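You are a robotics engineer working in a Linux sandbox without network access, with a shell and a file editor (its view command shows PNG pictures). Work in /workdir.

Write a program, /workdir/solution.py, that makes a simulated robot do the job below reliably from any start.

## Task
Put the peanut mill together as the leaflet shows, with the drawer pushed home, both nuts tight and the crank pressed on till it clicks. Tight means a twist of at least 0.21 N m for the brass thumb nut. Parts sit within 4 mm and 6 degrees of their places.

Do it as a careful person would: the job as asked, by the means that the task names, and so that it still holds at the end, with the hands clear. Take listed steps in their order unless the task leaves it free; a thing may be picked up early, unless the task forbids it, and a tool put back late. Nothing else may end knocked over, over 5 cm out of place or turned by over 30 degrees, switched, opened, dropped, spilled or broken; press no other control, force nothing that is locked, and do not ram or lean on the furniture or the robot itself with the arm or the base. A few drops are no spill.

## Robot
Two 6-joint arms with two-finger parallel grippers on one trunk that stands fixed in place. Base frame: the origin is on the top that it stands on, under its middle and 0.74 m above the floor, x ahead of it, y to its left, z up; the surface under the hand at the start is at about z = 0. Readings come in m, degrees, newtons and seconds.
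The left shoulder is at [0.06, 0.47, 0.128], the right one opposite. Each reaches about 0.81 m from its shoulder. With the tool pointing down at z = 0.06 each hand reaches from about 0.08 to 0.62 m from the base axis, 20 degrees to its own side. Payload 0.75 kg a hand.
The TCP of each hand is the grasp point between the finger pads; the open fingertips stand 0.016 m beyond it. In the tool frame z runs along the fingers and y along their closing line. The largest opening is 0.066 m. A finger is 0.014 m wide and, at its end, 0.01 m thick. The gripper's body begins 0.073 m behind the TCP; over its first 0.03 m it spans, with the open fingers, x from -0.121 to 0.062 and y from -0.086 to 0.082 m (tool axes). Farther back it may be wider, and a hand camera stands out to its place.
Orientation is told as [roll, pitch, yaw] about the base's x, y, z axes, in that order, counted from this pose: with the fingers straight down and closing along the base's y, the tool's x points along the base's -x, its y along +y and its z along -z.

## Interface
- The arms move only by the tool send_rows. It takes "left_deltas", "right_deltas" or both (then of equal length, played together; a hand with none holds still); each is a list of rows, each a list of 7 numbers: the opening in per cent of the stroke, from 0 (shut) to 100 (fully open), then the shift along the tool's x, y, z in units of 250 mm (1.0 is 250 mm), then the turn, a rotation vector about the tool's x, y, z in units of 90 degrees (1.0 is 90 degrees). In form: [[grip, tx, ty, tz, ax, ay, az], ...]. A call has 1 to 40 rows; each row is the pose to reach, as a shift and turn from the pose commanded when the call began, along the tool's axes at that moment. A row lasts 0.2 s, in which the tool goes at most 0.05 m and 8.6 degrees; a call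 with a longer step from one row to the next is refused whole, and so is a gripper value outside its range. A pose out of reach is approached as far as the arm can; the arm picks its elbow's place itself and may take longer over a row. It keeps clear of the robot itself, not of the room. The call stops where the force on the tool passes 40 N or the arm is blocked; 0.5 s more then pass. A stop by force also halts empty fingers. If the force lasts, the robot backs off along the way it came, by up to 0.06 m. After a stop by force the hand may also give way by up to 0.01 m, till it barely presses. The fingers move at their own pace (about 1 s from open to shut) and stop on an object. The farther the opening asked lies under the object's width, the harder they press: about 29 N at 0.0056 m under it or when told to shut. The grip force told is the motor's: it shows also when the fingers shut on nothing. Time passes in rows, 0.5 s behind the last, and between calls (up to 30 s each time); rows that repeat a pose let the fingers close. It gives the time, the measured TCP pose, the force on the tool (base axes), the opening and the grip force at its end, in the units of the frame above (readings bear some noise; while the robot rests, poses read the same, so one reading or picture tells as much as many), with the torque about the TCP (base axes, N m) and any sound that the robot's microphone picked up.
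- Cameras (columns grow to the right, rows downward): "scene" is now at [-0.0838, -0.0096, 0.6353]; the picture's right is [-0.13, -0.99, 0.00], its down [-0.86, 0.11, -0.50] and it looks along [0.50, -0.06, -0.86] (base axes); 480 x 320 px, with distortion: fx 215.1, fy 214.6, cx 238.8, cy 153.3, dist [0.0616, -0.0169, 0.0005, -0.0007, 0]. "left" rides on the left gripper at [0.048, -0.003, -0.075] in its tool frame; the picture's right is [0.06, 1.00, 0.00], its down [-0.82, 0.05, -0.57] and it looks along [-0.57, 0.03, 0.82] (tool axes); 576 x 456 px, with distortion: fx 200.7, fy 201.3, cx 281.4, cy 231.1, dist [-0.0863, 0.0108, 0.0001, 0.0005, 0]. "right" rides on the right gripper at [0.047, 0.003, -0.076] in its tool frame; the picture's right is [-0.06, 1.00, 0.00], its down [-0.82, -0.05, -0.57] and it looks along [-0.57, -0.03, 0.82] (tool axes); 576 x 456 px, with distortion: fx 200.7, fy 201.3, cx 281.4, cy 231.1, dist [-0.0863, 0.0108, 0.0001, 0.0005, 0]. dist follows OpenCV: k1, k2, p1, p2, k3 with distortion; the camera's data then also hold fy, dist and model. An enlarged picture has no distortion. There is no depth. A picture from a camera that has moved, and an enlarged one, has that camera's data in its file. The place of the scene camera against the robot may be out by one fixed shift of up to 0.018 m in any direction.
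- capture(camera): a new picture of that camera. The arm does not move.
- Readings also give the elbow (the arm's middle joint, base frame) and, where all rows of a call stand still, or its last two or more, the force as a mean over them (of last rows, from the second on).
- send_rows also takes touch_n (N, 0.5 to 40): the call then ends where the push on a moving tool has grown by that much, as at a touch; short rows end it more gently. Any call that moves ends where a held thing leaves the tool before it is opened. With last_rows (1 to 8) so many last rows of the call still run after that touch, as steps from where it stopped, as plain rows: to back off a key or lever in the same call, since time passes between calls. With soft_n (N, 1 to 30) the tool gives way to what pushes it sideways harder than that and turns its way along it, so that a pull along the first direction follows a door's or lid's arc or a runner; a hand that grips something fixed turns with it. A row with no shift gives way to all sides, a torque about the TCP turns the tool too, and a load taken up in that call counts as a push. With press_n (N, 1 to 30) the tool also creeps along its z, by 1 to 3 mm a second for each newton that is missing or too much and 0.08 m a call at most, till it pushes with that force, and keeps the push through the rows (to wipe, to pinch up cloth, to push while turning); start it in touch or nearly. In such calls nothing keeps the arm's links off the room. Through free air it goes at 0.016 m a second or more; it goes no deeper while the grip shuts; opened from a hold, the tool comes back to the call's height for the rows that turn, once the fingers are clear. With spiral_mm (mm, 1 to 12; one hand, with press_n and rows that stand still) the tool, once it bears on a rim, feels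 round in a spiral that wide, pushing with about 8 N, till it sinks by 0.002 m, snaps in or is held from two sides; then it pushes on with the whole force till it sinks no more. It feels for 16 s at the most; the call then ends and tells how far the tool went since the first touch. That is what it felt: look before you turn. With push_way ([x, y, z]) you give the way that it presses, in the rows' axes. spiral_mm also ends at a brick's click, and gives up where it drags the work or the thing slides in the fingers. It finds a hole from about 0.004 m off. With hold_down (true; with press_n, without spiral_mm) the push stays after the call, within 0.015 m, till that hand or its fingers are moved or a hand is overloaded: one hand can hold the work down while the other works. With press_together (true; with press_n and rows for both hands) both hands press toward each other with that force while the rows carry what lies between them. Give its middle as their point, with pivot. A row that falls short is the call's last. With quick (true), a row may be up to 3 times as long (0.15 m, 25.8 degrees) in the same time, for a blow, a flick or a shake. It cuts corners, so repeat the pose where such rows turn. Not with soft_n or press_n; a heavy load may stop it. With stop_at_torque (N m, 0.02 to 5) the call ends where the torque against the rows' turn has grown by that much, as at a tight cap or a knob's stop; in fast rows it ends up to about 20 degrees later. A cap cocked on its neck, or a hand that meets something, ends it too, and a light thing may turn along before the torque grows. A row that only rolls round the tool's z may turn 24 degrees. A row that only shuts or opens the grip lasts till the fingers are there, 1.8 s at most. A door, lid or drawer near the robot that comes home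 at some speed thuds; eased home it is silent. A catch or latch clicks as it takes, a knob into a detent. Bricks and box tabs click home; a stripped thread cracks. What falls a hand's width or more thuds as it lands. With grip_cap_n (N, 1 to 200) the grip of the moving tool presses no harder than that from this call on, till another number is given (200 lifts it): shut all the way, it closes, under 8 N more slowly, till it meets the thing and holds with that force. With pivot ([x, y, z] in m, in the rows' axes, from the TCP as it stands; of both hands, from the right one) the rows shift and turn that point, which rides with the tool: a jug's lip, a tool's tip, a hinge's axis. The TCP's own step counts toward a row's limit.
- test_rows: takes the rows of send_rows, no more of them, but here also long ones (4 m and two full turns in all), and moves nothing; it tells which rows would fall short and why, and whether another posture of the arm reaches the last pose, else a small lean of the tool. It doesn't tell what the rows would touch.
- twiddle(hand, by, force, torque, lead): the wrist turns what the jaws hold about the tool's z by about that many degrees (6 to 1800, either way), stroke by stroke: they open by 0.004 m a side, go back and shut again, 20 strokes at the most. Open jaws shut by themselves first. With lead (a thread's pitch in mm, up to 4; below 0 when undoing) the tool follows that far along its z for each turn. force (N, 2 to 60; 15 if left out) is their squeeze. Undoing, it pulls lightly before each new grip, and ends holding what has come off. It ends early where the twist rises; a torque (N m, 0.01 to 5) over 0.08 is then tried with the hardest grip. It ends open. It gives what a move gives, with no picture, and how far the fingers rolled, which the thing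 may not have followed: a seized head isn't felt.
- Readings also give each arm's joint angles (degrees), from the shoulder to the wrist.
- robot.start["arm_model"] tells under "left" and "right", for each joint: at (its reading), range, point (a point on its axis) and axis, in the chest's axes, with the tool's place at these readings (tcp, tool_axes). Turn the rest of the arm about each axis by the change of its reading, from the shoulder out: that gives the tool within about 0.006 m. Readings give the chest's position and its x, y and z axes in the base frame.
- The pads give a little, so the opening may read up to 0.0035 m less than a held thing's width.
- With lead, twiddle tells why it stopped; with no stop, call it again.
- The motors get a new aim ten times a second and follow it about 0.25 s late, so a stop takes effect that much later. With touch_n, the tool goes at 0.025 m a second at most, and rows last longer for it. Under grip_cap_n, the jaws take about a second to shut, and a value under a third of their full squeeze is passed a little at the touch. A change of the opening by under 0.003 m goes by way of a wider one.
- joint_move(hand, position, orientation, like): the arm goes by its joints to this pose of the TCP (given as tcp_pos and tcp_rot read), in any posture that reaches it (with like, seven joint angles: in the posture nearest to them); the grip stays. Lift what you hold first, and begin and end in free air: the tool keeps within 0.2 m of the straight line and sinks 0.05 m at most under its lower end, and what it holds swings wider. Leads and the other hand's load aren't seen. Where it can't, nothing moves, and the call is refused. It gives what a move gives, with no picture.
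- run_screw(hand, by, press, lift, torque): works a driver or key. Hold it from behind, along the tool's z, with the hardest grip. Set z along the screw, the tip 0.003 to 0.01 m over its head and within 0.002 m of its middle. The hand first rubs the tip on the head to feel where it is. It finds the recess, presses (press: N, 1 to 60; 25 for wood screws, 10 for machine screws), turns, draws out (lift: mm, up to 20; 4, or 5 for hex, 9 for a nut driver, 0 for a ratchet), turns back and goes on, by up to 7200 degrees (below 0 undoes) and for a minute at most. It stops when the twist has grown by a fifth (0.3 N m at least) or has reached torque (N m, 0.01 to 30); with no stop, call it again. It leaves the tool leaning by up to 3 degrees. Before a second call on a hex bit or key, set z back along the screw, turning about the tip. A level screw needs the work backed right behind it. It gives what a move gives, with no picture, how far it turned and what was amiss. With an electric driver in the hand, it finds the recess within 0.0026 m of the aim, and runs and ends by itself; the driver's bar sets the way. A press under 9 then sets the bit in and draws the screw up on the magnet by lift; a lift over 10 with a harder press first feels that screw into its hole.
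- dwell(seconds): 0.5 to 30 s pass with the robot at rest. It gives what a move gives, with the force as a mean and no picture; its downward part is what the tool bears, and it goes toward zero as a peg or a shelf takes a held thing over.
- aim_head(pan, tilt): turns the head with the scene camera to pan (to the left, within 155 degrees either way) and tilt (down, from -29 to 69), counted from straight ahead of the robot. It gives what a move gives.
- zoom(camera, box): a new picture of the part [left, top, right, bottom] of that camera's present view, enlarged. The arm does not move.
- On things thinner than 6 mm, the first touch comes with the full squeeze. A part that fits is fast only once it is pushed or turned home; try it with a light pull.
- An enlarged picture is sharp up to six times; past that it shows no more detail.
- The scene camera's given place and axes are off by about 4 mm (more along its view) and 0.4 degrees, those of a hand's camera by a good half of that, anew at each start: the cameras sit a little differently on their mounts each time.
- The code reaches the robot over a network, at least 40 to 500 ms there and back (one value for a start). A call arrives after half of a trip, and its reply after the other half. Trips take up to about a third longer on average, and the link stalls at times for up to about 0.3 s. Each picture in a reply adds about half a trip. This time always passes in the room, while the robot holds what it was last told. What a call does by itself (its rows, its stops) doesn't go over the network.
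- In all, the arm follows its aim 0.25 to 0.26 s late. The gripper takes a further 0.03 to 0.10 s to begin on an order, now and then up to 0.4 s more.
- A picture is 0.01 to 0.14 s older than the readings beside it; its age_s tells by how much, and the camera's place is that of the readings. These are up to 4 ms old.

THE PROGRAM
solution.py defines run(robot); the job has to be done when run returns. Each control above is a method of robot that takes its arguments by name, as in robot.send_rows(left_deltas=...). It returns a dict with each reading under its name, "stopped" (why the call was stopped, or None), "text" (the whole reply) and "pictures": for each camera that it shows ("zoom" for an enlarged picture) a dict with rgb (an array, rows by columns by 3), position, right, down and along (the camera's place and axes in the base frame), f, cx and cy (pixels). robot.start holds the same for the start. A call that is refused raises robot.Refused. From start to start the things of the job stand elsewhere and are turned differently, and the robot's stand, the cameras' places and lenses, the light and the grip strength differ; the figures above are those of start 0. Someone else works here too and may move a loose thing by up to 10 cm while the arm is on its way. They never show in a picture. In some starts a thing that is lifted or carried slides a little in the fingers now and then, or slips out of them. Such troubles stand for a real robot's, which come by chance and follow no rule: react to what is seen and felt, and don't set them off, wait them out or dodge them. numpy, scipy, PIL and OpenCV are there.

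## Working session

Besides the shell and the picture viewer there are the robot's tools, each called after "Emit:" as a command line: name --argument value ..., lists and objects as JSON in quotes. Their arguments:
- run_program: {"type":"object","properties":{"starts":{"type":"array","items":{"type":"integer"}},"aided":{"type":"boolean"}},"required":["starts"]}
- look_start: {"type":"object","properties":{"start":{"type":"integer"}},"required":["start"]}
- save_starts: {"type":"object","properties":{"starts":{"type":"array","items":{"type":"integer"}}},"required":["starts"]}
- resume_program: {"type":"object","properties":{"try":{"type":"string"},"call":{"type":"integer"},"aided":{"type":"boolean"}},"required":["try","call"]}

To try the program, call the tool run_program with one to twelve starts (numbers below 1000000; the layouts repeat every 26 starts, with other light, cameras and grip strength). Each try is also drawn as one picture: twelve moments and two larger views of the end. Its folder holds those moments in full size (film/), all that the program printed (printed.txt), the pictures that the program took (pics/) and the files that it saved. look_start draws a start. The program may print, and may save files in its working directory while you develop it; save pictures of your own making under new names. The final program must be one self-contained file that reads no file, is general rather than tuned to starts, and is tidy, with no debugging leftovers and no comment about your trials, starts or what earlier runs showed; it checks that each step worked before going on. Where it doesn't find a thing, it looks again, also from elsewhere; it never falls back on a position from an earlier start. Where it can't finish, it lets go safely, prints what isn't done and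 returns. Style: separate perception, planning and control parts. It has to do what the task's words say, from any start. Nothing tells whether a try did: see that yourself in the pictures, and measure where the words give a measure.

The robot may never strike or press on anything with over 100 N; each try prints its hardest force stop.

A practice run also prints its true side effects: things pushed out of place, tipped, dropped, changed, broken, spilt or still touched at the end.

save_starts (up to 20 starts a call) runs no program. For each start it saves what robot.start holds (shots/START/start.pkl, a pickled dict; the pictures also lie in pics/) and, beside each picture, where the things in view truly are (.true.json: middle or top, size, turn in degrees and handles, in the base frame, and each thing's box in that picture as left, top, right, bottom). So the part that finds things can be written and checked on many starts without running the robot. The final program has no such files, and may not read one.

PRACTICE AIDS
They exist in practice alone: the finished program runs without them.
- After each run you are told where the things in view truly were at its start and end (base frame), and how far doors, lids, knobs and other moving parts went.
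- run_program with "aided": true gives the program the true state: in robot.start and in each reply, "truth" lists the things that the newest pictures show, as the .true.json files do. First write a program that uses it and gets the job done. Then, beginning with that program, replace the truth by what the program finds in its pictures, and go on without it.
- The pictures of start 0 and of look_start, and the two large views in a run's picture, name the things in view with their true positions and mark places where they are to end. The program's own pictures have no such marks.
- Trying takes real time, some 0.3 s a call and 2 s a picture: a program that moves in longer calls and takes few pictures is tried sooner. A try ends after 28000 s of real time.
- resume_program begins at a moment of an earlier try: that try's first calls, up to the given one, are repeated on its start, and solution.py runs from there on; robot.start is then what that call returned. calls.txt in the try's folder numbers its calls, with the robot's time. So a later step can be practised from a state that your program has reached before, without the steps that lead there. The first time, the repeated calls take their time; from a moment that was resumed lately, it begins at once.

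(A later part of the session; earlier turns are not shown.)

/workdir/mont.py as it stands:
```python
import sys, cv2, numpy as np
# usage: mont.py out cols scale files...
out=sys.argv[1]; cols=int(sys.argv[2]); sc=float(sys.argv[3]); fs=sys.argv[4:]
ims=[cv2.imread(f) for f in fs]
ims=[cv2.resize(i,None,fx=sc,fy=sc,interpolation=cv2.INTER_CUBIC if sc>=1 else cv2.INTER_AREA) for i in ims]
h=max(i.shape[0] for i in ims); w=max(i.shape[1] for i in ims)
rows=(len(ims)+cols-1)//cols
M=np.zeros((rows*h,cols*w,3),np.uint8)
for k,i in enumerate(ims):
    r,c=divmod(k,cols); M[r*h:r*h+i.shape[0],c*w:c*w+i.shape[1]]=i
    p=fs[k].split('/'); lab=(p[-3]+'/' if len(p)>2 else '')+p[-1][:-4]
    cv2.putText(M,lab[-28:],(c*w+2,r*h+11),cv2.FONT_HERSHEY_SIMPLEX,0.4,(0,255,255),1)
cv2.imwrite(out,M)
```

```bash
cd /workdir; cat dev/edges.py dev/solids.py
```

```text
# ----------------------------------------------------------------------------
# Perception: fitting the outlines of known shapes to pictures
# ----------------------------------------------------------------------------
PIXEL_ORIGIN = -0.5
EDGE_STEP = 0.08
EDGE_NOISE = 2.5


class View:
    """A picture with its camera; `pose` takes camera axes (right, down, along) to the working frame."""

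    def __init__(self, picture, camera=None):
        self.rgb = np.asarray(picture["rgb"])[:, :, :3]
        self.camera = camera
        axes = np.c_[picture["right"], picture["down"], picture["along"]]
        self.pose = Pose(picture["position"], Rotation.from_matrix(axes).as_matrix())
        self.f = vec(picture["f"], picture.get("fy", picture["f"]))
        self.centre = vec(picture["cx"], picture["cy"])
        self.dist = np.array(picture.get("dist", np.zeros(5)), float)
        self.size = vec(self.rgb.shape[1], self.rgb.shape[0])
        self._blurred = {}

    def tones(self, sigma):
        """The blurred logarithm of the colours, in which edges do not depend on the light."""
        sigma = round(sigma, 1)
        if sigma not in self._blurred:
            smooth = cv2.GaussianBlur(self.rgb.astype(np.float32), (0, 0), sigma)
            self._blurred[sigma] = np.log(smooth + TONE_FLOOR)
        return self._blurred[sigma]

    @cached_property
    def masks(self):
        return colour_masks(self.tones(1.0))

    def has_colour(self, uv, materials):
        """How well the picture has the materials' colours at these places."""
        column, row = np.moveaxis(np.clip(np.round(uv), 0, self.size - 1).astype(int), -1, 0)
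        return self.masks[materials, row, column]

    def project(self, points):
        c = (np.asarray(points) - self.pose.p) @ self.pose.R
        xy = c[..., :2] / np.maximum(c[..., 2:], 1e-3)
        if self.dist.any():
            k1, k2, p1, p2 = self.dist[:4]
            x, y = xy[..., 0], xy[..., 1]
            r2 = np.minimum(x * x + y * y, 6.0)
            gain = 1 + k1 * r2 + k2 * r2 * r2
            xy = np.stack([x * gain + 2 * p1 * x * y + p2 * (r2 + 2 * x * x),
                           y * gain + p1 * (r2 + 2 * y * y) + 2 * p2 * x * y], -1)
        return xy * self.f + self.centre + PIXEL_ORIGIN

    def rays(self, uv):
        K = np.array([[self.f[0], 0, self.centre[0]], [0, self.f[1], self.centre[1]], [0, 0, 1]])
        points = (np.asarray(uv, float) - PIXEL_ORIGIN).reshape(-1, 1, 2)
        xy = cv2.undistortPoints(points, K, self.dist).reshape(-1, 2)
        return unit(np.c_[xy, np.ones(len(xy))] @ self.pose.R.T)

    def shows(self, points, margin=3):
        uv = self.project(points)
        ahead = (np.asarray(points) - self.pose.p) @ self.pose.R[:, 2] > 0.015
        return ahead & np.all((uv > margin) & (uv < self.size - 1 - margin), -1)

    def sample(self, uv, sigma):
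        shape = uv.shape[:-1]
        flat = uv.reshape(-1, 2).astype(np.float32)
        padded = np.zeros((-(-len(flat) // 1024) * 1024, 2), np.float32)
        padded[:len(flat)] = flat
        values = cv2.remap(self.tones(sigma), padded.reshape(-1, 1024, 2), None, cv2.INTER_LINEAR,
                           borderMode=cv2.BORDER_REPLICATE)
        return values.reshape(-1, 3)[:len(flat)].reshape(*shape, 3)


class Outline:
    """The edges of a thing that a view should show, each with the change of tone expected across it."""

    def __init__(self, view, thing, others=()):
        eye = view.pose.p
        pixel = max(np.linalg.norm(thing.pose.p - eye), 0.06) / view.f[0]
        spacing = np.clip(2.5 * MM / pixel, 2.5, 6.0)
        pieces = [piece for solid in thing.solids for piece in solid.outline(
            thing.pose.inv()(eye), lambda length: int(np.clip(length / (pixel * spacing), 3, 90)))]
        local = np.concatenate([p for p, _ in pieces])
        tangents = np.concatenate([t for _, t in pieces])
        self.index = np.flatnonzero(view.shows(thing.pose(local)))
        local, tangents = local[self.index], tangents[self.index]
        points, along = thing.pose(local), tangents @ thing.pose.R.T
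        sight = points - eye
        distance = np.linalg.norm(sight, axis=1)
        across = np.cross(unit(sight), along)
        broad = np.linalg.norm(across, axis=1) > 0.2
        across = unit(across) * (distance * 1.0 / view.f[0])[:, None]
        things = [thing, *others]
        depth_a, surface_a, material_a = cast(eye, unit(sight + across), things)
        depth_b, surface_b, material_b = cast(eye, unit(sight - across), things)
        near, far = np.minimum(depth_a, depth_b) - distance, np.maximum(depth_a, depth_b) - distance
        keep = (broad & (surface_a != surface_b) & (far > -2.5 * MM) & (np.abs(near) < 20 * MM)
                & (material_a != FINGER) & (material_b != FINGER))
        material_a, material_b = material_a[keep], material_b[keep]
        self.view, self.index = view, self.index[keep]
        self.local, self.tangents = local[keep], tangents[keep]
        self.across = across[keep] @ thing.pose.R
        self.change = CONTRAST[material_a, material_b]
        self.signed = np.linalg.norm(self.change, axis=1) > 0
        self.weight = np.where(material_a == material_b, 0.4, 1.0)

    def __len__(self):
        return len(self.local)

    def in_picture(self, pose):
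        """Pixel places and unit normals of the edge points for the thing at `pose`."""
        uv = self.view.project(pose(self.local))
        along = unit(self.view.project(pose(self.local + 1e-4 * self.tangents)) - uv)
        normal = np.c_[-along[:, 1], along[:, 0]]
        side = self.view.project(pose(self.local + self.across)) - uv
        return uv, normal * np.sign(np.sum(normal * side, 1))[:, None]

    def strength(self, step):
        """How well steps of tone (points, ..., 3) look like these edges."""
        extra = (slice(None),) + (None,) * (step.ndim - 2)
        size = np.linalg.norm(step, axis=-1)
        match = np.sum(step * self.change[extra], -1)
        return np.where(self.signed[extra], np.maximum(match, 0), size)

    def peaks(self, pose, reach, stride):
        """All edges that cross the normals within reach: the offsets (pixels) and strengths, zero between them."""
        uv, normal = self.in_picture(pose)
        sigma = max(0.8, stride)
        offsets = np.arange(-reach - 2 * stride, reach + 2.01 * stride, stride)
        along = np.c_[-normal[:, 1], normal[:, 0]] * 1.5
        places = uv[:, None] + normal[:, None] * offsets[None, :, None]
        levels = np.exp(sum(self.view.sample(places + k * along[:, None], sigma) for k in (-1, 0, 1)) / 3)
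        slope = (levels[:, 2:] - levels[:, :-2]) / (2 * stride) * max(sigma, 1.2) * 2.5
        steep = np.linalg.norm(slope, axis=2)
        left, middle, right = steep[:, :-2], steep[:, 1:-1], steep[:, 2:]
        value = self.strength(slope / levels[:, 1:-1])[:, 1:-1] * (middle >= left) * (middle >= right)
        bend = np.minimum(left - 2 * middle + right, -1e-6)
        return offsets[2:-2] + stride * np.clip(0.5 * (left - right) / bend, -0.5, 0.5), value

    def search(self, pose, reach):
        """The offset along each normal to the likeliest edge within reach, and its strength."""
        offsets, value = self.peaks(pose, reach, max(0.5, reach / 14))
        merit = value / (value + EDGE_STEP) * np.exp(-0.5 * (offsets / (0.8 * reach)) ** 2)
        pick = (np.arange(len(self)), merit.argmax(1))
        return offsets[pick], value[pick]

    def jacobian(self, pose):
        """Change of the points' pixel places along their normals for each of the six nudges of the pose."""
        points, (uv, normal) = pose(self.local), self.in_picture(pose)
        shift = np.stack([np.sum((self.view.project(points + 1e-5 * axis) - uv) * normal, 1) for axis in np.eye(3)], 1)
        return np.c_[shift, np.cross(points - pose.p, shift)] / 1e-5


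class Fit:
    """A fitted pose, the share of its edges that the pictures confirm, and its covariance."""

    def __init__(self, pose, support, count, covariance):
        self.pose, self.support, self.count, self.covariance = pose, support, count, covariance


def certainty(value):
    return value ** 2 / (value ** 2 + EDGE_STEP ** 2)


def fit_pose(view, thing, prior, others, reaches, start=None):
    """Refine a thing's pose against the view; `prior` is the 6 x 6 covariance about thing.pose."""
    pose = thing.pose if start is None else start
    stiffness = np.linalg.inv(prior)
    for reach in reaches:
        outline = Outline(view, thing.at(pose), others)
        if len(outline) < 3:
            return Fit(pose, 0.0, 0, prior)
        offsets, value = outline.search(pose, reach)
        J, weights = outline.jacobian(pose), outline.weight * certainty(value)
        step, drift = np.zeros(6), pose.minus(thing.pose)
        damping = stiffness * max(0, (reach / 3) ** 2 - 1)
        for scale in (1.0, 0.6, 0.4, 0.3, 0.25, 0.25):
            width = max(reach * scale, 0.6)
            w = weights / (1 + ((offsets - J @ step) / width) ** 2) ** 2 / EDGE_NOISE ** 2
            information = (J.T * w) @ J + stiffness
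            step = np.linalg.solve(information + damping, J.T @ (w * offsets) - stiffness @ drift)
        pose = pose.nudged(step)
    support = np.sum(weights * (np.abs(offsets - J @ step) < 1.3)) / np.sum(outline.weight)
    return Fit(pose, support, len(outline), np.linalg.inv(information))


def spread(shift, lean, spin):
    """A pose covariance from deviations in mm (one or three) and degrees (about level axes and z)."""
    return np.diag(np.r_[np.ones(3) * shift * MM, np.radians([lean, lean, spin])] ** 2)


def edge_scores(outline, pose, steps, blur, limit=160):
    """How well the picture shows the outline for each of the nudges `steps` of `pose`."""
    view = outline.view
    some = np.unique(np.linspace(0, len(outline) - 1, limit).astype(int))
    turns = Rotation.from_rotvec(steps[:, 3:]).as_matrix()
    origins = pose.p + steps[:, :3]
    arms, across = outline.local[some] @ pose.R.T, outline.across[some] @ pose.R.T
    points = np.einsum("kij,nj->nki", turns, arms) + origins
    uv = view.project(points)
    normal = unit(view.project(points + np.einsum("kij,nj->nki", turns, across)) - uv) * blur * 1.3
    step = view.sample(uv + normal, blur) - view.sample(uv - normal, blur)
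    size = np.where(outline.signed[some, None], np.maximum(np.einsum("nkc,nc->nk", step, outline.change[some]), 0),
                    0.7 * np.linalg.norm(step, axis=2))
    return outline.weight[some] @ (size / (size + 2 * EDGE_STEP)) / outline.weight[some].sum()


def narrow_down(score, J, prior, pixels, middle):
    """The nudges that score best: drawn widely at first, then ever closer to the best ones so far."""
    random = np.random.default_rng(0)
    metric, stiffness = J.T @ J / len(J), np.linalg.inv(prior)
    best, count = np.zeros((1, 6)), 1500
    while pixels > 1.0 or len(best) == 1:
        root = np.linalg.cholesky(np.linalg.inv(metric * 4 / pixels ** 2 + stiffness / 1.5))
        steps = np.r_[best, np.resize(best, (count, 6)) + random.standard_normal((count, 6)) @ root.T]
        scores = score(steps, pixels) - 0.002 * np.sum((steps - middle) @ stiffness * (steps - middle), 1)
        best, count, pixels = steps[np.argsort(-scores)[:40]], 800, 0.65 * pixels
    return best


def better_alignment(view, thing, prior, others, pose, reach=12, stride=0.5):
    """The pose near by at which the most points of the outline lie on some edge."""
    outline = Outline(view, thing.at(pose), others)
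    if len(outline) < 8:
        return pose
    merit = (certainty(outline.peaks(pose, reach, stride)[1]) * outline.weight[:, None]).astype(np.float32)
    some = np.unique(np.linspace(0, len(outline) - 1, 400).astype(int))
    merit, J = np.pad(merit[some], ((0, 0), (8, 8))), outline.jacobian(pose)[some]

    def score(steps, pixels):
        width = max(0.9, pixels / 5) / stride
        soft = np.max([np.roll(merit, k, 1) * np.exp(-0.5 * (k / width) ** 2) for k in range(-7, 8)], 0)
        column = np.clip(np.round((J @ steps.T + reach) / stride).astype(int) + 8, 0, merit.shape[1] - 1)
        return np.take_along_axis(soft, column, 1).sum(0) / outline.weight[some].sum()

    return pose.nudged(narrow_down(score, J, prior, 7.0, thing.pose.minus(pose))[0])


def hunt_pose(view, thing, prior, others):
    """Like fit_pose, for a pose that may be far out."""
    outline, start = Outline(view, thing, others), thing.pose
    if len(outline) < 8:
        return Fit(start, 0.0, 0, prior)
    J = outline.jacobian(start)
    pixels = np.sqrt(np.trace(J.T @ J @ prior) / len(J))
    starts = [start]
    if pixels > 4:
        steps = narrow_down(lambda steps, width: edge_scores(outline, start, steps, float(np.clip(width / 6, 1.5, 9))),
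                            J, prior, 4 * pixels, 0.0)
        starts.append(fit_pose(view, thing, prior, others, (7, 4), start.nudged(steps[0])).pose)
    starts += [better_alignment(view, thing, prior, others, pose) for pose in starts]
    fits = [fit_pose(view, thing, prior, others, (4, 2), pose) for pose in starts]
    return fit_pose(view, thing, prior, others, (2, 2), max(fits, key=lambda fit: fit.support).pose)
# ----------------------------------------------------------------------------
# Perception: solids that can be ray-cast and outlined
# ----------------------------------------------------------------------------
class Block:
    """A convex solid given by its corners (mm)."""

    def __init__(self, corners, material, lines=()):
        self.corners = np.array(corners, float) * MM
        self.material = material
        self.lines = [(self.corners[a], self.corners[b]) for a, b in lines]
        self.planes = np.unique(np.round(ConvexHull(self.corners).equations, 7), axis=0)

    def hit(self, origin, rays):
        """Distance along each ray to the surface (inf for a miss), and the face that is met."""
        slope = rays @ self.planes[:, :3].T
        height = self.planes[:, :3] @ origin + self.planes[:, 3]
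        t = -height / np.where(np.abs(slope) < 1e-12, 1e-12, slope)
        entries = np.where(slope < 0, t, -np.inf)
        enter, leave = entries.max(1), np.where(slope >= 0, t, np.inf).min(1)
        return np.where((enter < leave) & (enter > 0), enter, np.inf), entries.argmax(1)

    def outline(self, eye, count):
        """Points on the edges, with their tangents."""
        for a, b in self.lines:
            n = count(np.linalg.norm(b - a))
            yield a + np.outer((np.arange(n) + 0.5) / n, b - a), np.tile(unit(b - a), (n, 1))

    def cloud(self, spacing):
        """Points on the faces of the solid's bounding box."""
        low, high = self.corners.min(0), self.corners.max(0)
        ticks = [np.linspace(a, b, int((b - a) / spacing) + 2) for a, b in zip(low, high)]
        grid = np.stack(np.meshgrid(*ticks), -1).reshape(-1, 3)
        return grid[np.any((grid == low) | (grid == high), 1)]

    def distance(self, points):
        """A lower bound of each point's distance from the solid, negative inside it."""
        return (points @ self.planes[:, :3].T + self.planes[:, 3]).max(1)


def box(x, y, z, material, tracked=True):
    corners = [(a, b, c) for a in x for b in y for c in z]
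    lines = [(i, i | bit) for i in range(8) for bit in (1, 2, 4) if not i & bit]
    return Block(corners, material, lines if tracked else ())


class Lathe:
    """A solid of revolution given by a profile of (radius, height) pairs (mm)."""

    def __init__(self, profile, material, at=(0, 0, 0), axes=None, rims=None, sides=None):
        self.profile = np.array(profile, float) * MM
        self.material = material
        self.frame = Pose(vec(*at) * MM, axes)
        self.rims = range(len(profile)) if rims is None else rims
        self.sides = range(len(profile) - 1) if sides is None else sides

    def hit(self, origin, rays):
        o, d = self.frame.inv()(origin), rays @ self.frame.R
        best, face = np.full(len(d), np.inf), np.zeros(len(d), int)
        dz = np.where(np.abs(d[:, 2]) < 1e-9, 1e-9, d[:, 2])
        flat, inward, offset = d[:, 0] ** 2 + d[:, 1] ** 2, d[:, :2] @ o[:2], o[:2] @ o[:2]
        for k, ((r0, z0), (r1, z1)) in enumerate(zip(self.profile[:-1], self.profile[1:])):
            if abs(z1 - z0) < 1e-7:
                t = (z0 - o[2]) / dz
                r2 = offset + 2 * t * inward + t * t * flat
                roots = [(t, (r2 >= min(r0, r1) ** 2) & (r2 <= max(r0, r1) ** 2))]
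            else:
                slope = (r1 - r0) / (z1 - z0)
                r_eye = r0 + slope * (o[2] - z0)
                a = flat - (slope * dz) ** 2 + 1e-14
                b = inward - r_eye * slope * dz
                disc = b * b - a * (offset - r_eye ** 2)
                roots = []
                for sign in (-1, 1):
                    t = (-b + sign * np.sqrt(np.abs(disc))) / a
                    z = o[2] + t * dz
                    roots.append((t, (disc >= 0) & (z >= min(z0, z1)) & (z <= max(z0, z1))))
            for t, valid in roots:
                nearer = valid & (t > 0) & (t < best)
                best[nearer], face[nearer] = t[nearer], k
        return best, face

    def outline(self, eye, count):
        for r, z in self.profile[list(self.rims)]:
            if r > 1e-4:
                n = count(2 * np.pi * r)
                angle = (np.arange(n) + 0.5) * 2 * np.pi / n
                c, s = np.cos(angle), np.sin(angle)
                yield self.frame(np.c_[r * c, r * s, np.full(n, z)]), np.c_[-s, c, 0 * s] @ self.frame.R.T
        e = self.frame.inv()(eye)
        for k in self.sides:
            (r0, z0), (r1, z1) = self.profile[k:k + 2]
            if abs(z1 - z0) < 1.5 * MM:
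                continue
            cosine = (r0 + (r1 - r0) / (z1 - z0) * (e[2] - z0)) / (np.hypot(*e[:2]) + 1e-9)
            if abs(cosine) < 0.98:
                for sign in (-1, 1):
                    angle = np.arctan2(e[1], e[0]) + sign * np.arccos(cosine)
                    out = vec(np.cos(angle), np.sin(angle), 0)
                    a, b = self.frame(out * r0 + EZ * z0), self.frame(out * r1 + EZ * z1)
                    n = count(np.linalg.norm(b - a))
                    yield a + np.outer((np.arange(n) + 0.5) / n, b - a), np.tile(unit(b - a), (n, 1))

    def cloud(self, spacing):
        circles = []
        for a, b in zip(self.profile[:-1], self.profile[1:]):
            for r, z in np.linspace(a, b, int(np.linalg.norm(b - a) / spacing) + 2):
                angle = np.linspace(0, 2 * np.pi, int(2 * np.pi * r / spacing) + 4, endpoint=False)
                circles.append(np.c_[r * np.cos(angle), r * np.sin(angle), np.full(len(angle), z)])
        return self.frame(np.concatenate(circles))


class Thing:
    """Solids at a pose."""

    def __init__(self, solids, pose):
        self.solids, self.pose = solids, pose

    def at(self, pose):
        return Thing(self.solids, pose)

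    def cloud(self, spacing):
        return self.pose(np.concatenate([solid.cloud(spacing) for solid in self.solids]))


def cast(eye, rays, things):
    """For each ray the distance to the first surface, that surface's number and its material."""
    depth, surface = np.full(len(rays), np.inf), np.full(len(rays), -1)
    material = np.full(len(rays), GROUND)
    number = 0
    for thing in things:
        origin, local = thing.pose.inv()(eye), rays @ thing.pose.R
        for solid in thing.solids:
            t, face = solid.hit(origin, local)
            nearer = t < depth
            depth[nearer], surface[nearer] = t[nearer], number + face[nearer]
            material[nearer] = solid.material
            number += 100
    return depth, surface, material
```

```bash
cd /workdir; cat dev/devtail.py dev/off.py dev/dv.py; cat lg; ls runs | tail -40 | tr '\n' ' '
```

```text
# ============================ DEV ONLY ============================
import pickle as _pk, time as _time, traceback as _tb, base64 as _b64, zlib as _zl
np.set_printoptions(suppress=True, precision=2, linewidth=200)
class _D: calls=0; pics=0; job=None; log=open('log.txt','w'); views=[]; cur=None; truth=None
def _say(*a):
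    print('[%d %.0fs]'%(_D.calls,_D.job.link.readings['clock'] if _D.job else 0),*a,file=_D.log,flush=True)
def _wrap(cls,name):
    def deco(f):
        orig=getattr(cls,name); setattr(cls,name,lambda self,*a,**k:f(orig,self,*a,**k))
    return deco
def _p6(P): return '%s %s'%((P.p*1000).round(1),np.degrees(rotvec_of(P.R)).round(1))
def _s6(s): return '%s %s'%((s[:3]*1000).round(1),np.degrees(s[3:]).round(1))
@_wrap(Link,'call')
def _(orig,self,name,**k):
    _D.calls+=1; r=orig(self,name,**k)
    if r.get('truth'): _D.truth=r['truth']
    extra=[l for l in r['text'].split('\n') if not l.startswith(('clock','left_','right_','chest','head pan','left joints','right joints'))]
    if name not in('zoom','capture') and (extra or r['stopped']): _say('   ',name,{a:b for a,b in k.items() if 'deltas' not in a and a!='push_way'},' / '.join(extra)[:500], '' if r['stopped'] is None or r['stopped'] in r['text'] else r['stopped'])
    return r
def _held(self): return [_p6(self.belief.pose('body').inv()*self.belief.pose(n)) for n,p in self.belief.parent.items() if p==self.hand and n in SHAPES]
@_wrap(Arm,'follow')
def _(orig,self,path,touching=False,**k):
    goal=self.chain.forward(path[-1]); d=np.linalg.norm(goal.p-self.pose.p)*1000
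    try: return orig(self,path,touching,**k)
    finally:
        R=self.link.readings
        _say('  move',self.hand[0],'T' if touching else ' ','%5.1f'%d,'to',(goal.p*1000).round(0),'err',_s6(self.pose.minus(goal)),'F',np.array(R[self.hand+'_force']).round(0),'gap %.1f'%(self.gap*1000),*_held(self),
             *(('dq',np.degrees(self.true_angles-path[-1]).round(2),self.friction.scale.round(2),np.degrees(self.friction.sag).round(1)) if DEV.get('dq') else ()))
@_wrap(Arm,'set_opening')
def _(orig,self,o):
    r=orig(self,o); _say('  grip',self.hand[0],'%.0f'%(o*1000),'gap %.1f'%(self.gap*1000),'force',r[self.hand+'_grip_force']); return r
@_wrap(Arm,'twist_until')
def _(orig,self,*a,**k):
    P=self.pose; ok=orig(self,*a,**k); r=self.link.readings
    _say('  twist',self.hand[0],ok,'turned',_s6(self.pose.minus(P)),'torque',r[self.hand+'_wrist_torque'],'gap %.1f'%(self.gap*1000),r[self.hand+'_grip_force']); _nuts(self); return ok
def _nuts(arm):
    if DEV.get('nuts'):
        arm.link.call('capture',camera=arm.hand); _say('      nut',[(t['yaw'],t['tilt'],t['foot_top_z'][0]) for t in _D.truth if 'thumb' in t['name'] and np.linalg.norm(t['centre']-arm.pose.p)<.04])
@_wrap(Arm,'roll')
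def _(orig,self,*a,**k):
    t=self.link.readings['clock']; tw=orig(self,*a,**k); r=self.link.readings
    _say('  roll',self.hand[0],[round(x[0]) for x in a[1:]],'pinch',_p6(self.belief.pose('body').inv()*self.pose*Pose(PINCH*EZ,TOOL_DOWN)),'F',np.array(r[self.hand+'_force']).round(0),'gap %.1f'%(self.gap*1000),r[self.hand+'_grip_force'],'%.1fs'%(r['clock']-t)); _nuts(self)
def _flush():
    if _D.cur is not None: cv2.imwrite('v%03d.jpg'%_D.cur[2],_D.cur[1]); _D.cur=None
@_wrap(Sight,'picture')
def _(orig,self,*a,**k):
    _flush(); v=orig(self,*a,**k); v.number=_D.calls
    _D.views.append((_D.calls,v.camera,_pk.dumps(_state(_D.job))))
    return v
_hunt=hunt_pose; _last=[]
def hunt_pose(*a,**k):
    f=_hunt(*a,**k); _last.append(f); return f
@_wrap(Sight,'measure')
def _(orig,self,view,name,slack=None):
    before=self.belief.pose(view.camera).inv()*self.belief.pose(name); _last.clear(); t=_time.time()
    ok=orig(self,view,name,slack)
    cam=self.belief.pose(view.camera); view.pose=cam; now=self.belief.pose(name); step=now.minus(cam*before)
    rel='' if name in HANDS or name=='body' or not self.belief.knows('body') else 'in mill '+_p6(self.belief.pose('body').inv()*now)
    _say(' see',view.camera[:5],name,'OK' if ok else 'FAIL',' '.join('%.2f/%d'%(f.support,f.count) for f in _last),'moved',_s6(step),rel,'f%.0f %.1fs'%(view.f[0],_time.time()-t))
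    if _D.cur is None or _D.cur[0] is not view:
        _flush(); _D.cur=[view,cv2.resize(view.rgb[:,:,::-1].copy(),None,fx=1.5,fy=1.5,interpolation=cv2.INTER_CUBIC),view.number]
    th=Thing(fingertips(self.link.gap(name)),now) if name in HANDS else self.thing(name)
    o=Outline(view,th,self.things(name))
    if len(o):
        for p in (o.in_picture(now)[0]+.5)*1.5-.5: cv2.circle(_D.cur[1],(int(p[0]*16),int(p[1]*16)),14,((255,255,0) if name=='body' else (0,255,0)) if ok else (0,0,255),-1,cv2.LINE_AA,4)
    return ok
def _state(job):
    b=job.belief
    return dict(x=b.x,P=b.P,slots=b.slots,nominal={k:(v.p,v.R) for k,v in b.nominal.items()},parent=b.parent,angles=b.angles,
                arms={h:(a.aim,a.opening,a.sense,vars(a.friction)) for h,a in job.arms.items()},gaps={h:job.link.gap(h) for h in HANDS},calls=_D.calls,
                extra={k:v for k,v in vars(job).items() if k not in('link','belief','sight','planner','arms','grasp')},
                grasp=job.grasp and {**vars(job.grasp),'tool':(job.grasp.tool.p,job.grasp.tool.R)})
def _restore(job,s):
    b=job.belief; b.x,b.P,b.slots,b.parent,b.angles=s['x'],s['P'],s['slots'],s['parent'],s['angles']; b.nominal={k:Pose(*v) for k,v in s['nominal'].items()}
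    for h,v in s['arms'].items():
        a=job.arms[h]; a.aim,a.opening=v[:2]
        if len(v)>2: a.sense=v[2]; vars(a.friction).update(v[3] if 'scale' in v[3] else {})
    if s.get('grasp'): job.grasp=Grasp(**{**s['grasp'],'tool':Pose(*s['grasp']['tool'])})
    _D.calls=s['calls']; vars(job).update(s['extra'])
    if 'calibrated' not in s['extra']: job.calibrated=set(HANDS)
def checkpoint(label):
    st={k:v for k,v in _D.start.items() if k!='truth'}; st['pictures']={c:{**p,'rgb':np.zeros_like(p['rgb'])} for c,p in st['pictures'].items()}
    open('ck%d.bin'%_D.calls,'wb').write(_zl.compress(_pk.dumps((st,_state(_D.job))))); _say('=== checkpoint',_D.calls,label,'offsets',*[np.degrees(_D.job.belief.joint_error(h)).round(1) for h in HANDS])
def truth(*names):
    names=[" nut" if n=="nut" else n for n in names]
    for t in _D.truth or []:
        if any(n in t['name'] for n in names): _say('   truth',{k:v for k,v in t.items() if k not in('box','size')})
@_wrap(Job,'__init__')
def _(orig,self,robot):
    if DEV.get('state'):
        st,s=_pk.loads(_zl.decompress(_b64.b64decode(DEV['state']))); now=robot.start; robot.start=st; _D.start=st
        orig(self,robot); _D.job=self; _restore(self,s)
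        if 'clock' in now: self.link.readings=now
        else: self.link.readings=robot.dwell(seconds=0.5); _D.calls+=1
    else:
        _D.start=robot.start; orig(self,robot); _D.job=self
for _n in DEV.get('trace',()):
    def _mk(n):
        @_wrap(Job,n)
        def _(orig,self,*a,**k):
            if n in DEV.get('marks',()): checkpoint('%s %s'%(n,[x for x in a if isinstance(x,str)]))
            else: _say('---',n,[x for x in a if isinstance(x,str)])
            if n=='recover' and _D.truth:
                self.link.call('capture',camera='scene'); truth('mill','ring','spindle','hopper','nut')
            try: return orig(self,*a,**k)
            except Trouble as e: _say('!!! trouble in',n,':',e); raise
    if hasattr(Job,_n): _mk(_n)
_run=globals().get('trial',run)
def run(robot):
    t=_time.time()
    try: _run(robot)
    except Exception as e: _say(repr(e) if isinstance(e,Trouble) else _tb.format_exc()); print(_tb.format_exc()[-200:])
    finally:
        _flush()
        if _D.job: checkpoint('end')
        _pk.dump(_D.views,open('views.pkl','wb')); _say('real time %.0f'%(_time.time()-t))
"""offline replay: from off import *; job,view=load(run,call)"""
import pickle,zlib,glob,json,os,sys,time,types
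MODS='head geo mat solids shapes edges search belief sight kin plan parts link arm job'.split()
for _m in MODS: exec(compile(open(f'/workdir/dev/{_m}.py').read(),_m,'exec'))
np.set_printoptions(suppress=True,precision=2,linewidth=190)
def loadpic(path):
    p=json.load(open(path[:-4]+'.json')); p['rgb']=cv2.imread(path)[:,:,::-1].copy()
    for k in ('position','right','down','along'): p[k]=np.array(p[k])
    return p
def restore(job,s):
    b=job.belief; b.x,b.P,b.slots,b.parent,b.angles=s['x'].copy(),s['P'].copy(),s['slots'],s['parent'],s['angles']; b.nominal={k:Pose(*v) for k,v in s['nominal'].items()}
    job.link.readings={**job.link.readings,**{h+'_finger_gap':g for h,g in s['gaps'].items()}}; vars(job).update(s['extra'])
def rundir(run): return glob.glob('/workdir/runs/%03d_*'%run)[0] if isinstance(run,int) else '/workdir/runs/'+run
def jobof(run,ck=None):
    d=rundir(run); st,s=pickle.loads(zlib.decompress(open(d+'/ck%d.bin'%ck if ck else glob.glob(d+'/ck*.bin')[0],'rb').read()))
    job=Job(types.SimpleNamespace(start=st)); restore(job,s); return job
def views(run): return pickle.load(open(rundir(run)+'/views.pkl','rb'))
def load(run,call):
    job=jobof(run); V=views(run); k=[v[0] for v in V].index(call); restore(job,pickle.loads(V[k][2]))
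    files=sorted(f for f in glob.glob(rundir(run)+'/pics/*zoom.png'))
    view=View(loadpic(files[k-len(V)]),V[k][1]); view.pose=job.belief.pose(view.camera); return job,view
def draw(view,things,others=(),scale=1.5,img=None,col=(0,255,0)):
    if img is None: img=cv2.resize(view.rgb[:,:,::-1].copy(),None,fx=scale,fy=scale,interpolation=cv2.INTER_CUBIC)
    for t in things:
        o=Outline(view,t,[x for x in list(things)+list(others) if x is not t])
        if len(o):
            for p in (o.in_picture(t.pose)[0]+.5)*scale-.5: cv2.circle(img,(int(p[0]*16),int(p[1]*16)),14,col,-1,cv2.LINE_AA,4)
    return img
def tile(ims,cols,out='/tmp/m.png'):
    h=max(i.shape[0] for i in ims); w=max(i.shape[1] for i in ims); M=np.zeros(((len(ims)+cols-1)//cols*h,cols*w,3),np.uint8)
    for k,i in enumerate(ims):
        r,c=divmod(k,cols); M[r*h:r*h+i.shape[0],c*w:c*w+i.shape[1]]=i
    cv2.imwrite(out,M)
def s6(s): return '%s %s'%((s[:3]*1000).round(1),np.degrees(s[3:]).round(1))
def p6(P): return s6(np.r_[P.p,rotvec_of(P.R)])
import numpy as np, cv2, pickle, json, glob, os, sys
from functools import cached_property
from dataclasses import dataclass
from scipy.spatial.transform import Rotation
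exec(open('/workdir/dev/geo.py').read())
def loadpic(path):
    p=json.load(open(path[:-4]+'.json')); p['rgb']=cv2.imread(path)[:,:,::-1].copy()
    for k in ('position','right','down','along'): p[k]=np.array(p[k])
    return p
def campose(p): return Pose(p['position'],np.c_[p['right'],p['down'],p['along']])
from scipy.spatial import ConvexHull
for _f in ('mat','solids','edges'): exec(open(f'/workdir/dev/{_f}.py').read())
def draw(view, things, others=(), scale=1.0, img=None, col=(0,255,0), spacing=4):
    if img is None: img=cv2.resize(view.rgb[:,:,::-1].copy(),None,fx=scale,fy=scale,interpolation=cv2.INTER_CUBIC)
    for t in things:
        o=Outline(view,t,[x for x in list(things)+list(others) if x is not t])
        if len(o)==0: continue
        uv,n=o.in_picture(t.pose)
        for p in (uv+0.5)*scale-0.5: cv2.circle(img,(int(p[0]*16),int(p[1]*16)),14,col,-1,cv2.LINE_AA,4)
    return img
def tile(ims,cols,out):
    h=max(i.shape[0] for i in ims); w=max(i.shape[1] for i in ims); rows=(len(ims)+cols-1)//cols
    M=np.zeros((rows*h,cols*w,3),np.uint8)
    for k,i in enumerate(ims):
        r,c=divmod(k,cols); M[r*h:r*h+i.shape[0],c*w:c*w+i.shape[1]]=i
    cv2.imwrite(out,M)
def loadlog(d):
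    L=pickle.load(open(d+'/log.pkl','rb'))
    for e in L:
        for p in e[3].values(): p['rgb']=cv2.imdecode(p['rgb'],1)[:,:,::-1].copy()
    return L
def shots(L):
    """groups of hand pictures taken without moving: (hand, readings, [pics])"""
    out=[];cur=None
    for name,k,r,pics,last in L:
        if name in('capture','zoom'):
            p=list(pics.values())[0]
            if cur is None or cur[0]!=k['camera']: cur=(k['camera'],last,[]); out.append(cur)
            cur[2].append(p)
        else: cur=None
    return out
def readpose(r,h): return Pose(r[h+'_tcp_pos'],Rotation.from_euler('xyz',r[h+'_tcp_rot'],degrees=True).as_matrix()@TOOL_DOWN)
np.set_printoptions(suppress=True,precision=2,linewidth=170)
exec(open('/workdir/dev/kin.py').read())
def qread(r,h): return np.radians(r[h+'_joint angles'])[Chain.MOVING]
exec(open('/workdir/dev/shapes.py').read())
TRUTH={'peanut mill body':('body',BODY,(10.4,0,-62.5)),'mill drawer':('drawer',DRAWER,(-32.45,0,-22.5)),'grinding ring':('ring',RING,(0,0,-11)),
 'grinding spindle':('spindle',SPINDLE,(0,0,-59)),'mill hopper':('hopper',HOPPER,(0,0,-27.5)),'hopper cover':('cover',COVER,(0,0,-13)),
 'brass thumb nut':('nut',NUT,(0,0,-9)),'mill crank':('crank',CRANK,(0,35.2,-27))}
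def truths(tr):
    out=[]
    for t in tr:
        if t['name'] in TRUTH:
            n,sol,off=TRUTH[t['name']]; P=upright(t['centre'],t['yaw']+90)*Pose(vec(*off)*MM); out.append((n,Thing(sol,P),t))
    return out
exec(open('/workdir/dev/search.py').read())
#!/bin/bash
# lg run from to [width] : compact log
f=$(ls -d /workdir/runs/$1/log.txt /workdir/runs/$1*/log.txt 2>/dev/null | head -1)
sed 's/  */ /g; s/\[ /[/g; s/ \]/]/g; s/-0\. /0 /g; s/\([0-9]\)\. /\1 /g; s/\([0-9]\)\.\]/\1]/g; s/ f[0-9]* [0-9.]*s$//' $f | { [ -z "$DQ" ] && sed 's/ dq .*//' || cat; } | awk -v a=${2:-0} -v b=${3:-99999} '{ if (match($0,/^\[[0-9]+ /)) n=substr($0,2,RLENGTH-2)+0; if (n>=a && n<=b) print }' | cut -c1-${4:-200}
006_start3 006_start4 006_start5 006_start6 006_start7 006_start8 006_start9 007_start0 008_start0 009_start0 010_start0 011_start0 012_start0 013_start0 014_start0 014_start1 015_start1 016_start1 017_start1 018_start1 019_start1 020_start1 021_start1 022_start1 023_start1 024_start1 025_start1 026_start0 026_start10 026_start11 026_start12 026_start2 026_start3 026_start4 026_start5 026_start6 026_start7 026_start8 026_start9 027_start5 
```

```bash
cd /workdir; ./lg 026_start4 272 290 190 | grep -v "body OK" | head -50; ls runs/026_start4 | head -5
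```

```text
[272 874s] see right body FAIL 0.71/13 moved [0 0 -0] [0 0 -0]
[272 874s] see right cover OK 0.80/46 moved [-1.1 0.1 -0.2] [-0.1 0.1 0.1] in mill [1.4 0.4 144.9] [-0.1 0 75]
[272 874s] see right spindle FAIL 0.00/0 0.00/0 moved [0 0 -0] [0 0 -0] in mill [0 0 76.3] [0.2 0.3 -60.6]
[272 874s] see right crank OK 0.79/91 moved [-0.4 0.2 -0.1] [-0.3 0.3 0.1] in mill [0.2 0.3 212] [-0.3 0.4 -0.2]
[273 874s] see scene cover OK 0.94/198 moved [0.1 0.1 0.1] [0 0.1 0] in mill [1.5 0.5 145] [0 0.1 75]
[273 874s] see scene spindle OK 0.78/29 moved [0 0 -0] [-0.1 0 0] in mill [0 0 76.3] [0.1 0.3 -60.6]
[273 874s] see scene crank OK 0.87/106 moved [-0.1 0.1 -0.2] [0 0.1 -0.1] in mill [0.2 0.4 212] [-0.3 0.5 -0.2]
[274 880s] move r 13.0 to [233 73 221] err [1 -0.1 -1.2] [-0.1 0 -0.2] F [5 11 3] gap 25.3 [1.3 -0.5 197.8] [-0.1 0 -0.2]
[275 880s] see right body FAIL 0.00/0 0.00/0 moved [0 0 -0] [0 0 -0]
[275 880s] see right cover OK 0.84/60 moved [0 -0.1 -0.1] [0 0 0] in mill [1.4 0.5 145] [0 0.1 75]
[275 880s] see right spindle FAIL 0.00/0 0.00/0 moved [0 0 -0] [0 0 0] in mill [0 0 76.3] [0.1 0.3 -60.6]
[275 880s] see right crank OK 0.81/91 moved [0 0 -0] [0 0.1 -0] in mill [1.6 -0.4 197.8] [0 0.2 -0.2]
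[276 880s] see scene cover OK 0.94/172 moved [0 0 0] [0 0 0] in mill [1.5 0.5 145] [0 0.1 75]
[276 880s] see scene spindle FAIL 0.00/0 0.00/0 moved [0 0 0] [0 0 -0] in mill [0 0 76.3] [0.1 0.3 -60.6]
[276 880s] see scene crank OK 0.87/102 moved [-0.1 0 -0.2] [0 0.2 -0.1] in mill [1.5 -0.3 197.5] [-0.1 0.4 -0.3]
[277 884s] move r T 9.6 to [233 73 210] err [1.4 -0.6 -0.4] [0 -0.2 -0.3] F [3 11 2] gap 25.3 [1.8 -1 187.6] [0 -0.2 -0.3]
[278 884s] see right body FAIL 0.98/9 moved [0 0 -0] [0 0 0]
[278 884s] see right cover OK 0.91/70 moved [-0.1 -0.1 -0.1] [0 0 0] in mill [1.5 0.4 145] [0 0.2 75]
[278 884s] see right spindle FAIL 0.00/0 0.00/0 moved [0 0 -0] [0 0 -0] in mill [0 0 76.3] [0.1 0.3 -60.6]
[278 884s] see right crank OK 0.80/91 moved [0 0 -0] [0 0.1 -0] in mill [2.3 -1 187.6] [0.1 0 -0.3]
[279 884s] see scene cover OK 0.95/144 moved [0 0 0] [0 0 0] in mill [1.5 0.5 145] [0 0.2 75]
[279 884s] see scene spindle FAIL 0.00/0 0.00/0 moved [0 0 -0] [0 0 -0] in mill [0 0 76.3] [0.1 0.3 -60.6]
[279 884s] see scene crank OK 0.85/95 moved [-0.1 0 -0.2] [0 0.1 -0.1] in mill [2.2 -0.9 187.4] [0.1 0.1 -0.4]
[280 889s] move r T 7.6 to [233 73 202] err [0.6 -0.4 2.3] [0.4 -0.2 -0.2] F [2 10 5] gap 25.3 [1 -0.7 182.3] [0.4 -0.2 -0.2]
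[281 890s] send_rows {} heard: snap 
[281 890s] move r T 6.3 to [233 73 198] err [-0.1 0.9 3.9] [0.8 -0.2 0.1] F [1 0 7] gap 25.3 [0.3 0.7 180] [0.8 -0.1 0.1]
[282 892s] move r T 1.0 to [233 73 202] err [-0.1 1.7 -0.4] [0.1 0 -0.3] F [-3 -10 -4] gap 25.3 [0.1 1.3 180.1] [0.1 0 -0.3]
[282 892s] --- release ['right', 'crank', 'body']
[283 893s] grip r 42 gap 41.2 force 0.1
[284 895s] move r 45.0 to [232 60 244] err [-0.1 0.1 4.4] [0.7 -0.3 -0.1] F [0 1 -2] gap 41.2
[284 895s] --- check_seated ['right', 'crank']
[285 895s] see right crank OK 0.59/176 0.72/175 moved [0 -2.5 2.4] [0.2 1.9 -0.3] in mill [0.1 -2.5 180.3] [0.1 1.9 -0.2]
[285 895s] !!! trouble in check_seated : the crank does not sit in its place
[285 895s] !!! trouble in fit_crank : the crank does not sit in its place
[285 895s] === checkpoint 285 recover ['crank'] offsets [0.3 0.1 0.5 -2.1 0.1 1.5] [-0.1 -0.1 -0.5 1.5 -0.6 1.5]
[286 895s] truth {'name': 'peanut mill body', 'centre': [0.223, 0.073, 0.063], 'yaw': -93.0, 'tilt': 0, 'foot_top_z': [0.0, 0.125]}
[286 895s] truth {'name': 'mill drawer', 'centre': [0.211, 0.072, 0.037], 'yaw': -93.0, 'tilt': 0, 'foot_top_z': [0.014, 0.059]}
[286 895s] truth {'name': 'grinding ring', 'centre': [0.233, 0.073, 0.085], 'yaw': -13.0, 'tilt': 0, 'foot_top_z': [0.074, 0.096]}
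[286 895s] truth {'name': 'grinding spindle', 'centre': [0.234, 0.072, 0.135], 'yaw': -151.0, 'tilt': 1, 'foot_top_z': [0.076, 0.195]}
[286 895s] truth {'name': 'mill hopper', 'centre': [0.234, 0.074, 0.124], 'yaw': -93.0, 'tilt': 0, 'foot_top_z': [0.096, 0.151]}
[286 895s] truth {'name': 'hopper cover', 'centre': [0.234, 0.072, 0.158], 'yaw': -8.0, 'tilt': 0, 'foot_top_z': [0.145, 0.171]}
[286 895s] truth {'name': 'brass thumb nut', 'centre': [0.237, 0.155, 0.11], 'yaw': -104.0, 'tilt': 0, 'foot_top_z': [0.101, 0.119]}
[286 895s] truth {'name': 'brass thumb nut', 'centre': [0.23, -0.009, 0.11], 'yaw': 179.0, 'tilt': 0, 'foot_top_z': [0.101, 0.119]}
[286 895s] truth {'name': 'mill crank', 'centre': [0.233, 0.035, 0.206], 'yaw': -92.0, 'tilt': 1, 'foot_top_z': [0.178, 0.234]}
[286 895s] truth {'name': 'peanut mill leaflet', 'centre': [0.508, 0.047, 0.133], 'yaw': -94.0, 'tilt': 0, 'foot_top_z': [0.0, 0.265]}
[286 895s] truth {'name': 'mill parts tray', 'centre': [0.161, -0.229, 0.017], 'yaw': -87.0, 'tilt': 0, 'foot_top_z': [0.0, 0.034]}
[287 899s] grip r 51 gap 51.3 force 0.1
[288 901s] move r 30.0 to [231 49 280] err [-0.1 0.2 1.3] [0.2 -0.1 0] F [0 0 -4] gap 51.3
[289 907s] move r 414.8 to [300 -360 285] err [-0.5 -0.7 -2.8] [0.9 0.6 0.2] F [3 2 3] gap 51.3
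[290 909s] move r 42.2 to [300 -360 240] err [2.8 0.1 0.3] [0.3 -0.4 -0.2] F [4 1 2] gap 51.3
calls.txt
ck122.bin
ck139.bin
ck160.bin
ck185.bin
```

```bash
cd /workdir; for s in 2 3 4 6 8; do echo "== $s"; ./lg 026_start$s 0 999 170 | grep -a -B3 "not where it was" | grep -av "trouble in\|^--" | head -12; done
```

```text
== 2
[120 375s] move l 302.2 to [28 337 118] err [3.2 2 -3.5] [0.7 -0.8 0.3] F [1 -1 2] gap 48.2
[121 377s] move l 41.7 to [28 337 73] err [-0.7 -0.5 0.3] [0.3 -0.1 0] F [-2 1 2] gap 48.2
[122 377s] see left near nut FAIL 0.01/84 0.02/84 moved [0 0 -0] [0 0 -0] in mill [-267.6 260.8 3.7] [0 0 8.9]
== 3
[249 831s] move r 282.8 to [122 -199 91] err [0.3 2.5 -0] [-0.2 -0.2 -0.3] F [1 -5 0] gap 55.4
[250 832s] move r 18.1 to [122 -199 73] err [0.6 -1.8 -0.9] [0.1 -0.4 -0.1] F [1 1 2] gap 55.4
[251 832s] see right cover FAIL 0.02/239 0.02/241 moved [0 0 0] [0 0 0] in mill [-68.1 -234.7 4.3] [-0.1 0.2 5.4]
== 4
[183 584s] see right far nut OK 0.52/84 0.59/84 moved [2.7 -0.5 -0.4] [0.1 0.1 -0.2] in mill [-129.3 -70.1 0.5] [0.4 -0.5 137.5]
[184 588s] move r 17.2 to [101 10 52] err [0.8 1 1.6] [0.3 0.2 0.3] F [1 1 1] gap 47.7
[185 588s] see right far nut FAIL 0.49/83 0.51/83 moved [0 0 -0] [0 0 -0] in mill [-129.3 -70.1 0.5] [0.4 -0.5 137.5]
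== 6
[148 490s] move l 175.7 to [141 272 133] err [-0.8 -1.4 0.7] [-0.5 -0.2 -0.2] F [3 -3 1] gap 47.5
[149 492s] move l 60.7 to [141 272 73] err [-0.5 1 -0] [0 0 -0.1] F [-1 0 2] gap 47.5
[150 492s] see left far nut FAIL 0.00/84 0.00/84 moved [0 0 -0] [0 0 0] in mill [-130.2 194.8 4.1] [0 0.1 9.2]
== 8
[151 440s] move l 349.3 to [14 267 91] err [-0.7 -2.3 0] [-0.9 -1.6 -0.7] F [1 2 -2] gap 48.0
[152 442s] move l 18.2 to [14 267 73] err [1 0.3 -0] [0 -0.3 -0.1] F [0 0 3] gap 48.0
[153 442s] see left near nut FAIL 0.00/84 0.00/84 moved [0 0 -0] [0 0 0] in mill [-259.6 177.2 4] [-0.1 0.1 6.2]
```

```bash
cd /workdir; python3 mont.py /tmp/m.png 3 0.6 runs/026_start4/v285.jpg runs/026_start4/v183.jpg runs/026_start4/v185.jpg runs/026_start2/v122.jpg runs/026_start3/v251.jpg runs/026_start8/v153.jpg; ./lg 026_start3 50 62 170 | grep -av "body OK" | cut -c1-170 | head -40
```

```text
[50 155s] see right ring OK 0.88/193 moved [0.2 -0.1 0.1] [0 0 -0] in mill [-165.8 -215.9 4.3] [-0.1 0.2 5.5]
[51 158s] move r 26.2 to [51 -172 32] err [0.4 1.2 1.8] [0.3 0.2 0.1] F [-1 0 2] gap 66.0
[52 159s] move r 2.2 to [51 -172 32] err [1 -0.2 0.2] [-0.1 -0.2 -0.2] F [1 0 1] gap 66.0
[53 161s] grip r 0 gap 55.6 force 27.4
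[54 163s] send_rows {} stopped in row 7 (right hand): the held thing left the tool; the commanded pose is now the measured one 
[54 163s] move r 30.0 to [52 -172 62] err [-2 1.2 2.2] [0.2 0 -0.1] F [-1 2 0] gap 0.0 [-167.9 -214.7 36.6] [0.1 0.2 5.3]
[54 163s] !!! trouble in pick : the right arm was stopped: stopped in row 7 (right hand): the held thing left the tool; the commanded pose is now the measured one
[54 163s] !!! trouble in stack : the right arm was stopped: stopped in row 7 (right hand): the held thing left the tool; the commanded pose is now the measured one
[54 163s] === checkpoint 54 recover ['ring'] offsets [0.6 0.4 0 -1.7 -1.5 0.4] [0 0 -0.2 -1.3 0.8 -0.2]
[55 163s] truth {'name': 'peanut mill body', 'centre': [0.226, 0.03, 0.063], 'yaw': -95.0, 'tilt': 0, 'foot_top_z': [0.0, 0.125]}
[55 163s] truth {'name': 'mill drawer', 'centre': [0.213, 0.031, 0.037], 'yaw': -94.0, 'tilt': 0, 'foot_top_z': [0.014, 0.059]}
[55 163s] truth {'name': 'grinding ring', 'centre': [0.05, -0.17, 0.015], 'yaw': -90.0, 'tilt': 0, 'foot_top_z': [0.004, 0.026]}
[55 163s] truth {'name': 'grinding spindle', 'centre': [0.15, -0.32, 0.063], 'yaw': -90.0, 'tilt': 0, 'foot_top_z': [0.004, 0.122]}
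[55 163s] truth {'name': 'mill hopper', 'centre': [0.25, -0.23, 0.032], 'yaw': -90.0, 'tilt': 0, 'foot_top_z': [0.004, 0.059]}
[55 163s] truth {'name': 'hopper cover', 'centre': [0.15, -0.2, 0.017], 'yaw': -90.0, 'tilt': 0, 'foot_top_z': [0.004, 0.03]}
[55 163s] truth {'name': 'brass thumb nut', 'centre': [0.012, 0.324, 0.013], 'yaw': -90.0, 'tilt': 0, 'foot_top_z': [0.004, 0.022]}
[55 163s] truth {'name': 'brass thumb nut', 'centre': [0.012, 0.26, 0.013], 'yaw': -90.0, 'tilt': 0, 'foot_top_z': [0.004, 0.022]}
[55 163s] truth {'name': 'mill crank', 'centre': [0.06, -0.287, 0.031], 'yaw': -90.0, 'tilt': 0, 'foot_top_z': [0.004, 0.058]}
[55 163s] truth {'name': 'mill parts tray', 'centre': [0.15, -0.24, 0.017], 'yaw': -90.0, 'tilt': 0, 'foot_top_z': [0.0, 0.034]}
[55 163s] truth {'name': 'peanut mill leaflet', 'centre': [0.506, 0.03, 0.133], 'yaw': -85.0, 'tilt': 0, 'foot_top_z': [0.0, 0.265]}
[56 165s] grip r 10 gap 9.9 force 0.1
[57 167s] move r 30.0 to [37 -170 91] err [-2.5 -1.5 1.9] [0.2 0.7 -0.4] F [0 1 -4] gap 9.9
[58 172s] move r 364.8 to [300 -360 258] err [0 1.1 -3.5] [0.7 0.7 0.4] F [-4 0 -4] gap 9.9
[59 174s] move r 14.6 to [300 -360 240] err [0.7 0.1 0.9] [0.2 -0.2 0.2] F [4 1 4] gap 9.9
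[59 174s] --- refind ['ring']
[61 174s] see scene ring OK 0.97/117 moved [0 0.1 -0.1] [0 0 0] in mill [-167.5 -216.3 4.5] [-0.1 0.2 5.5]
[61 174s] === checkpoint 61 stack ['ring'] offsets [0.6 0.4 0 -1.7 -1.5 0.4] [0 0 -0.2 -1.3 0.9 -0.2]
[61 174s] --- pick ['right', 'ring']
[62 182s] move r 357.1 to [30 -172 103] err [0.1 2.6 5] [1.1 -0.6 0.1] F [2 -4 -0] gap 65.8
```

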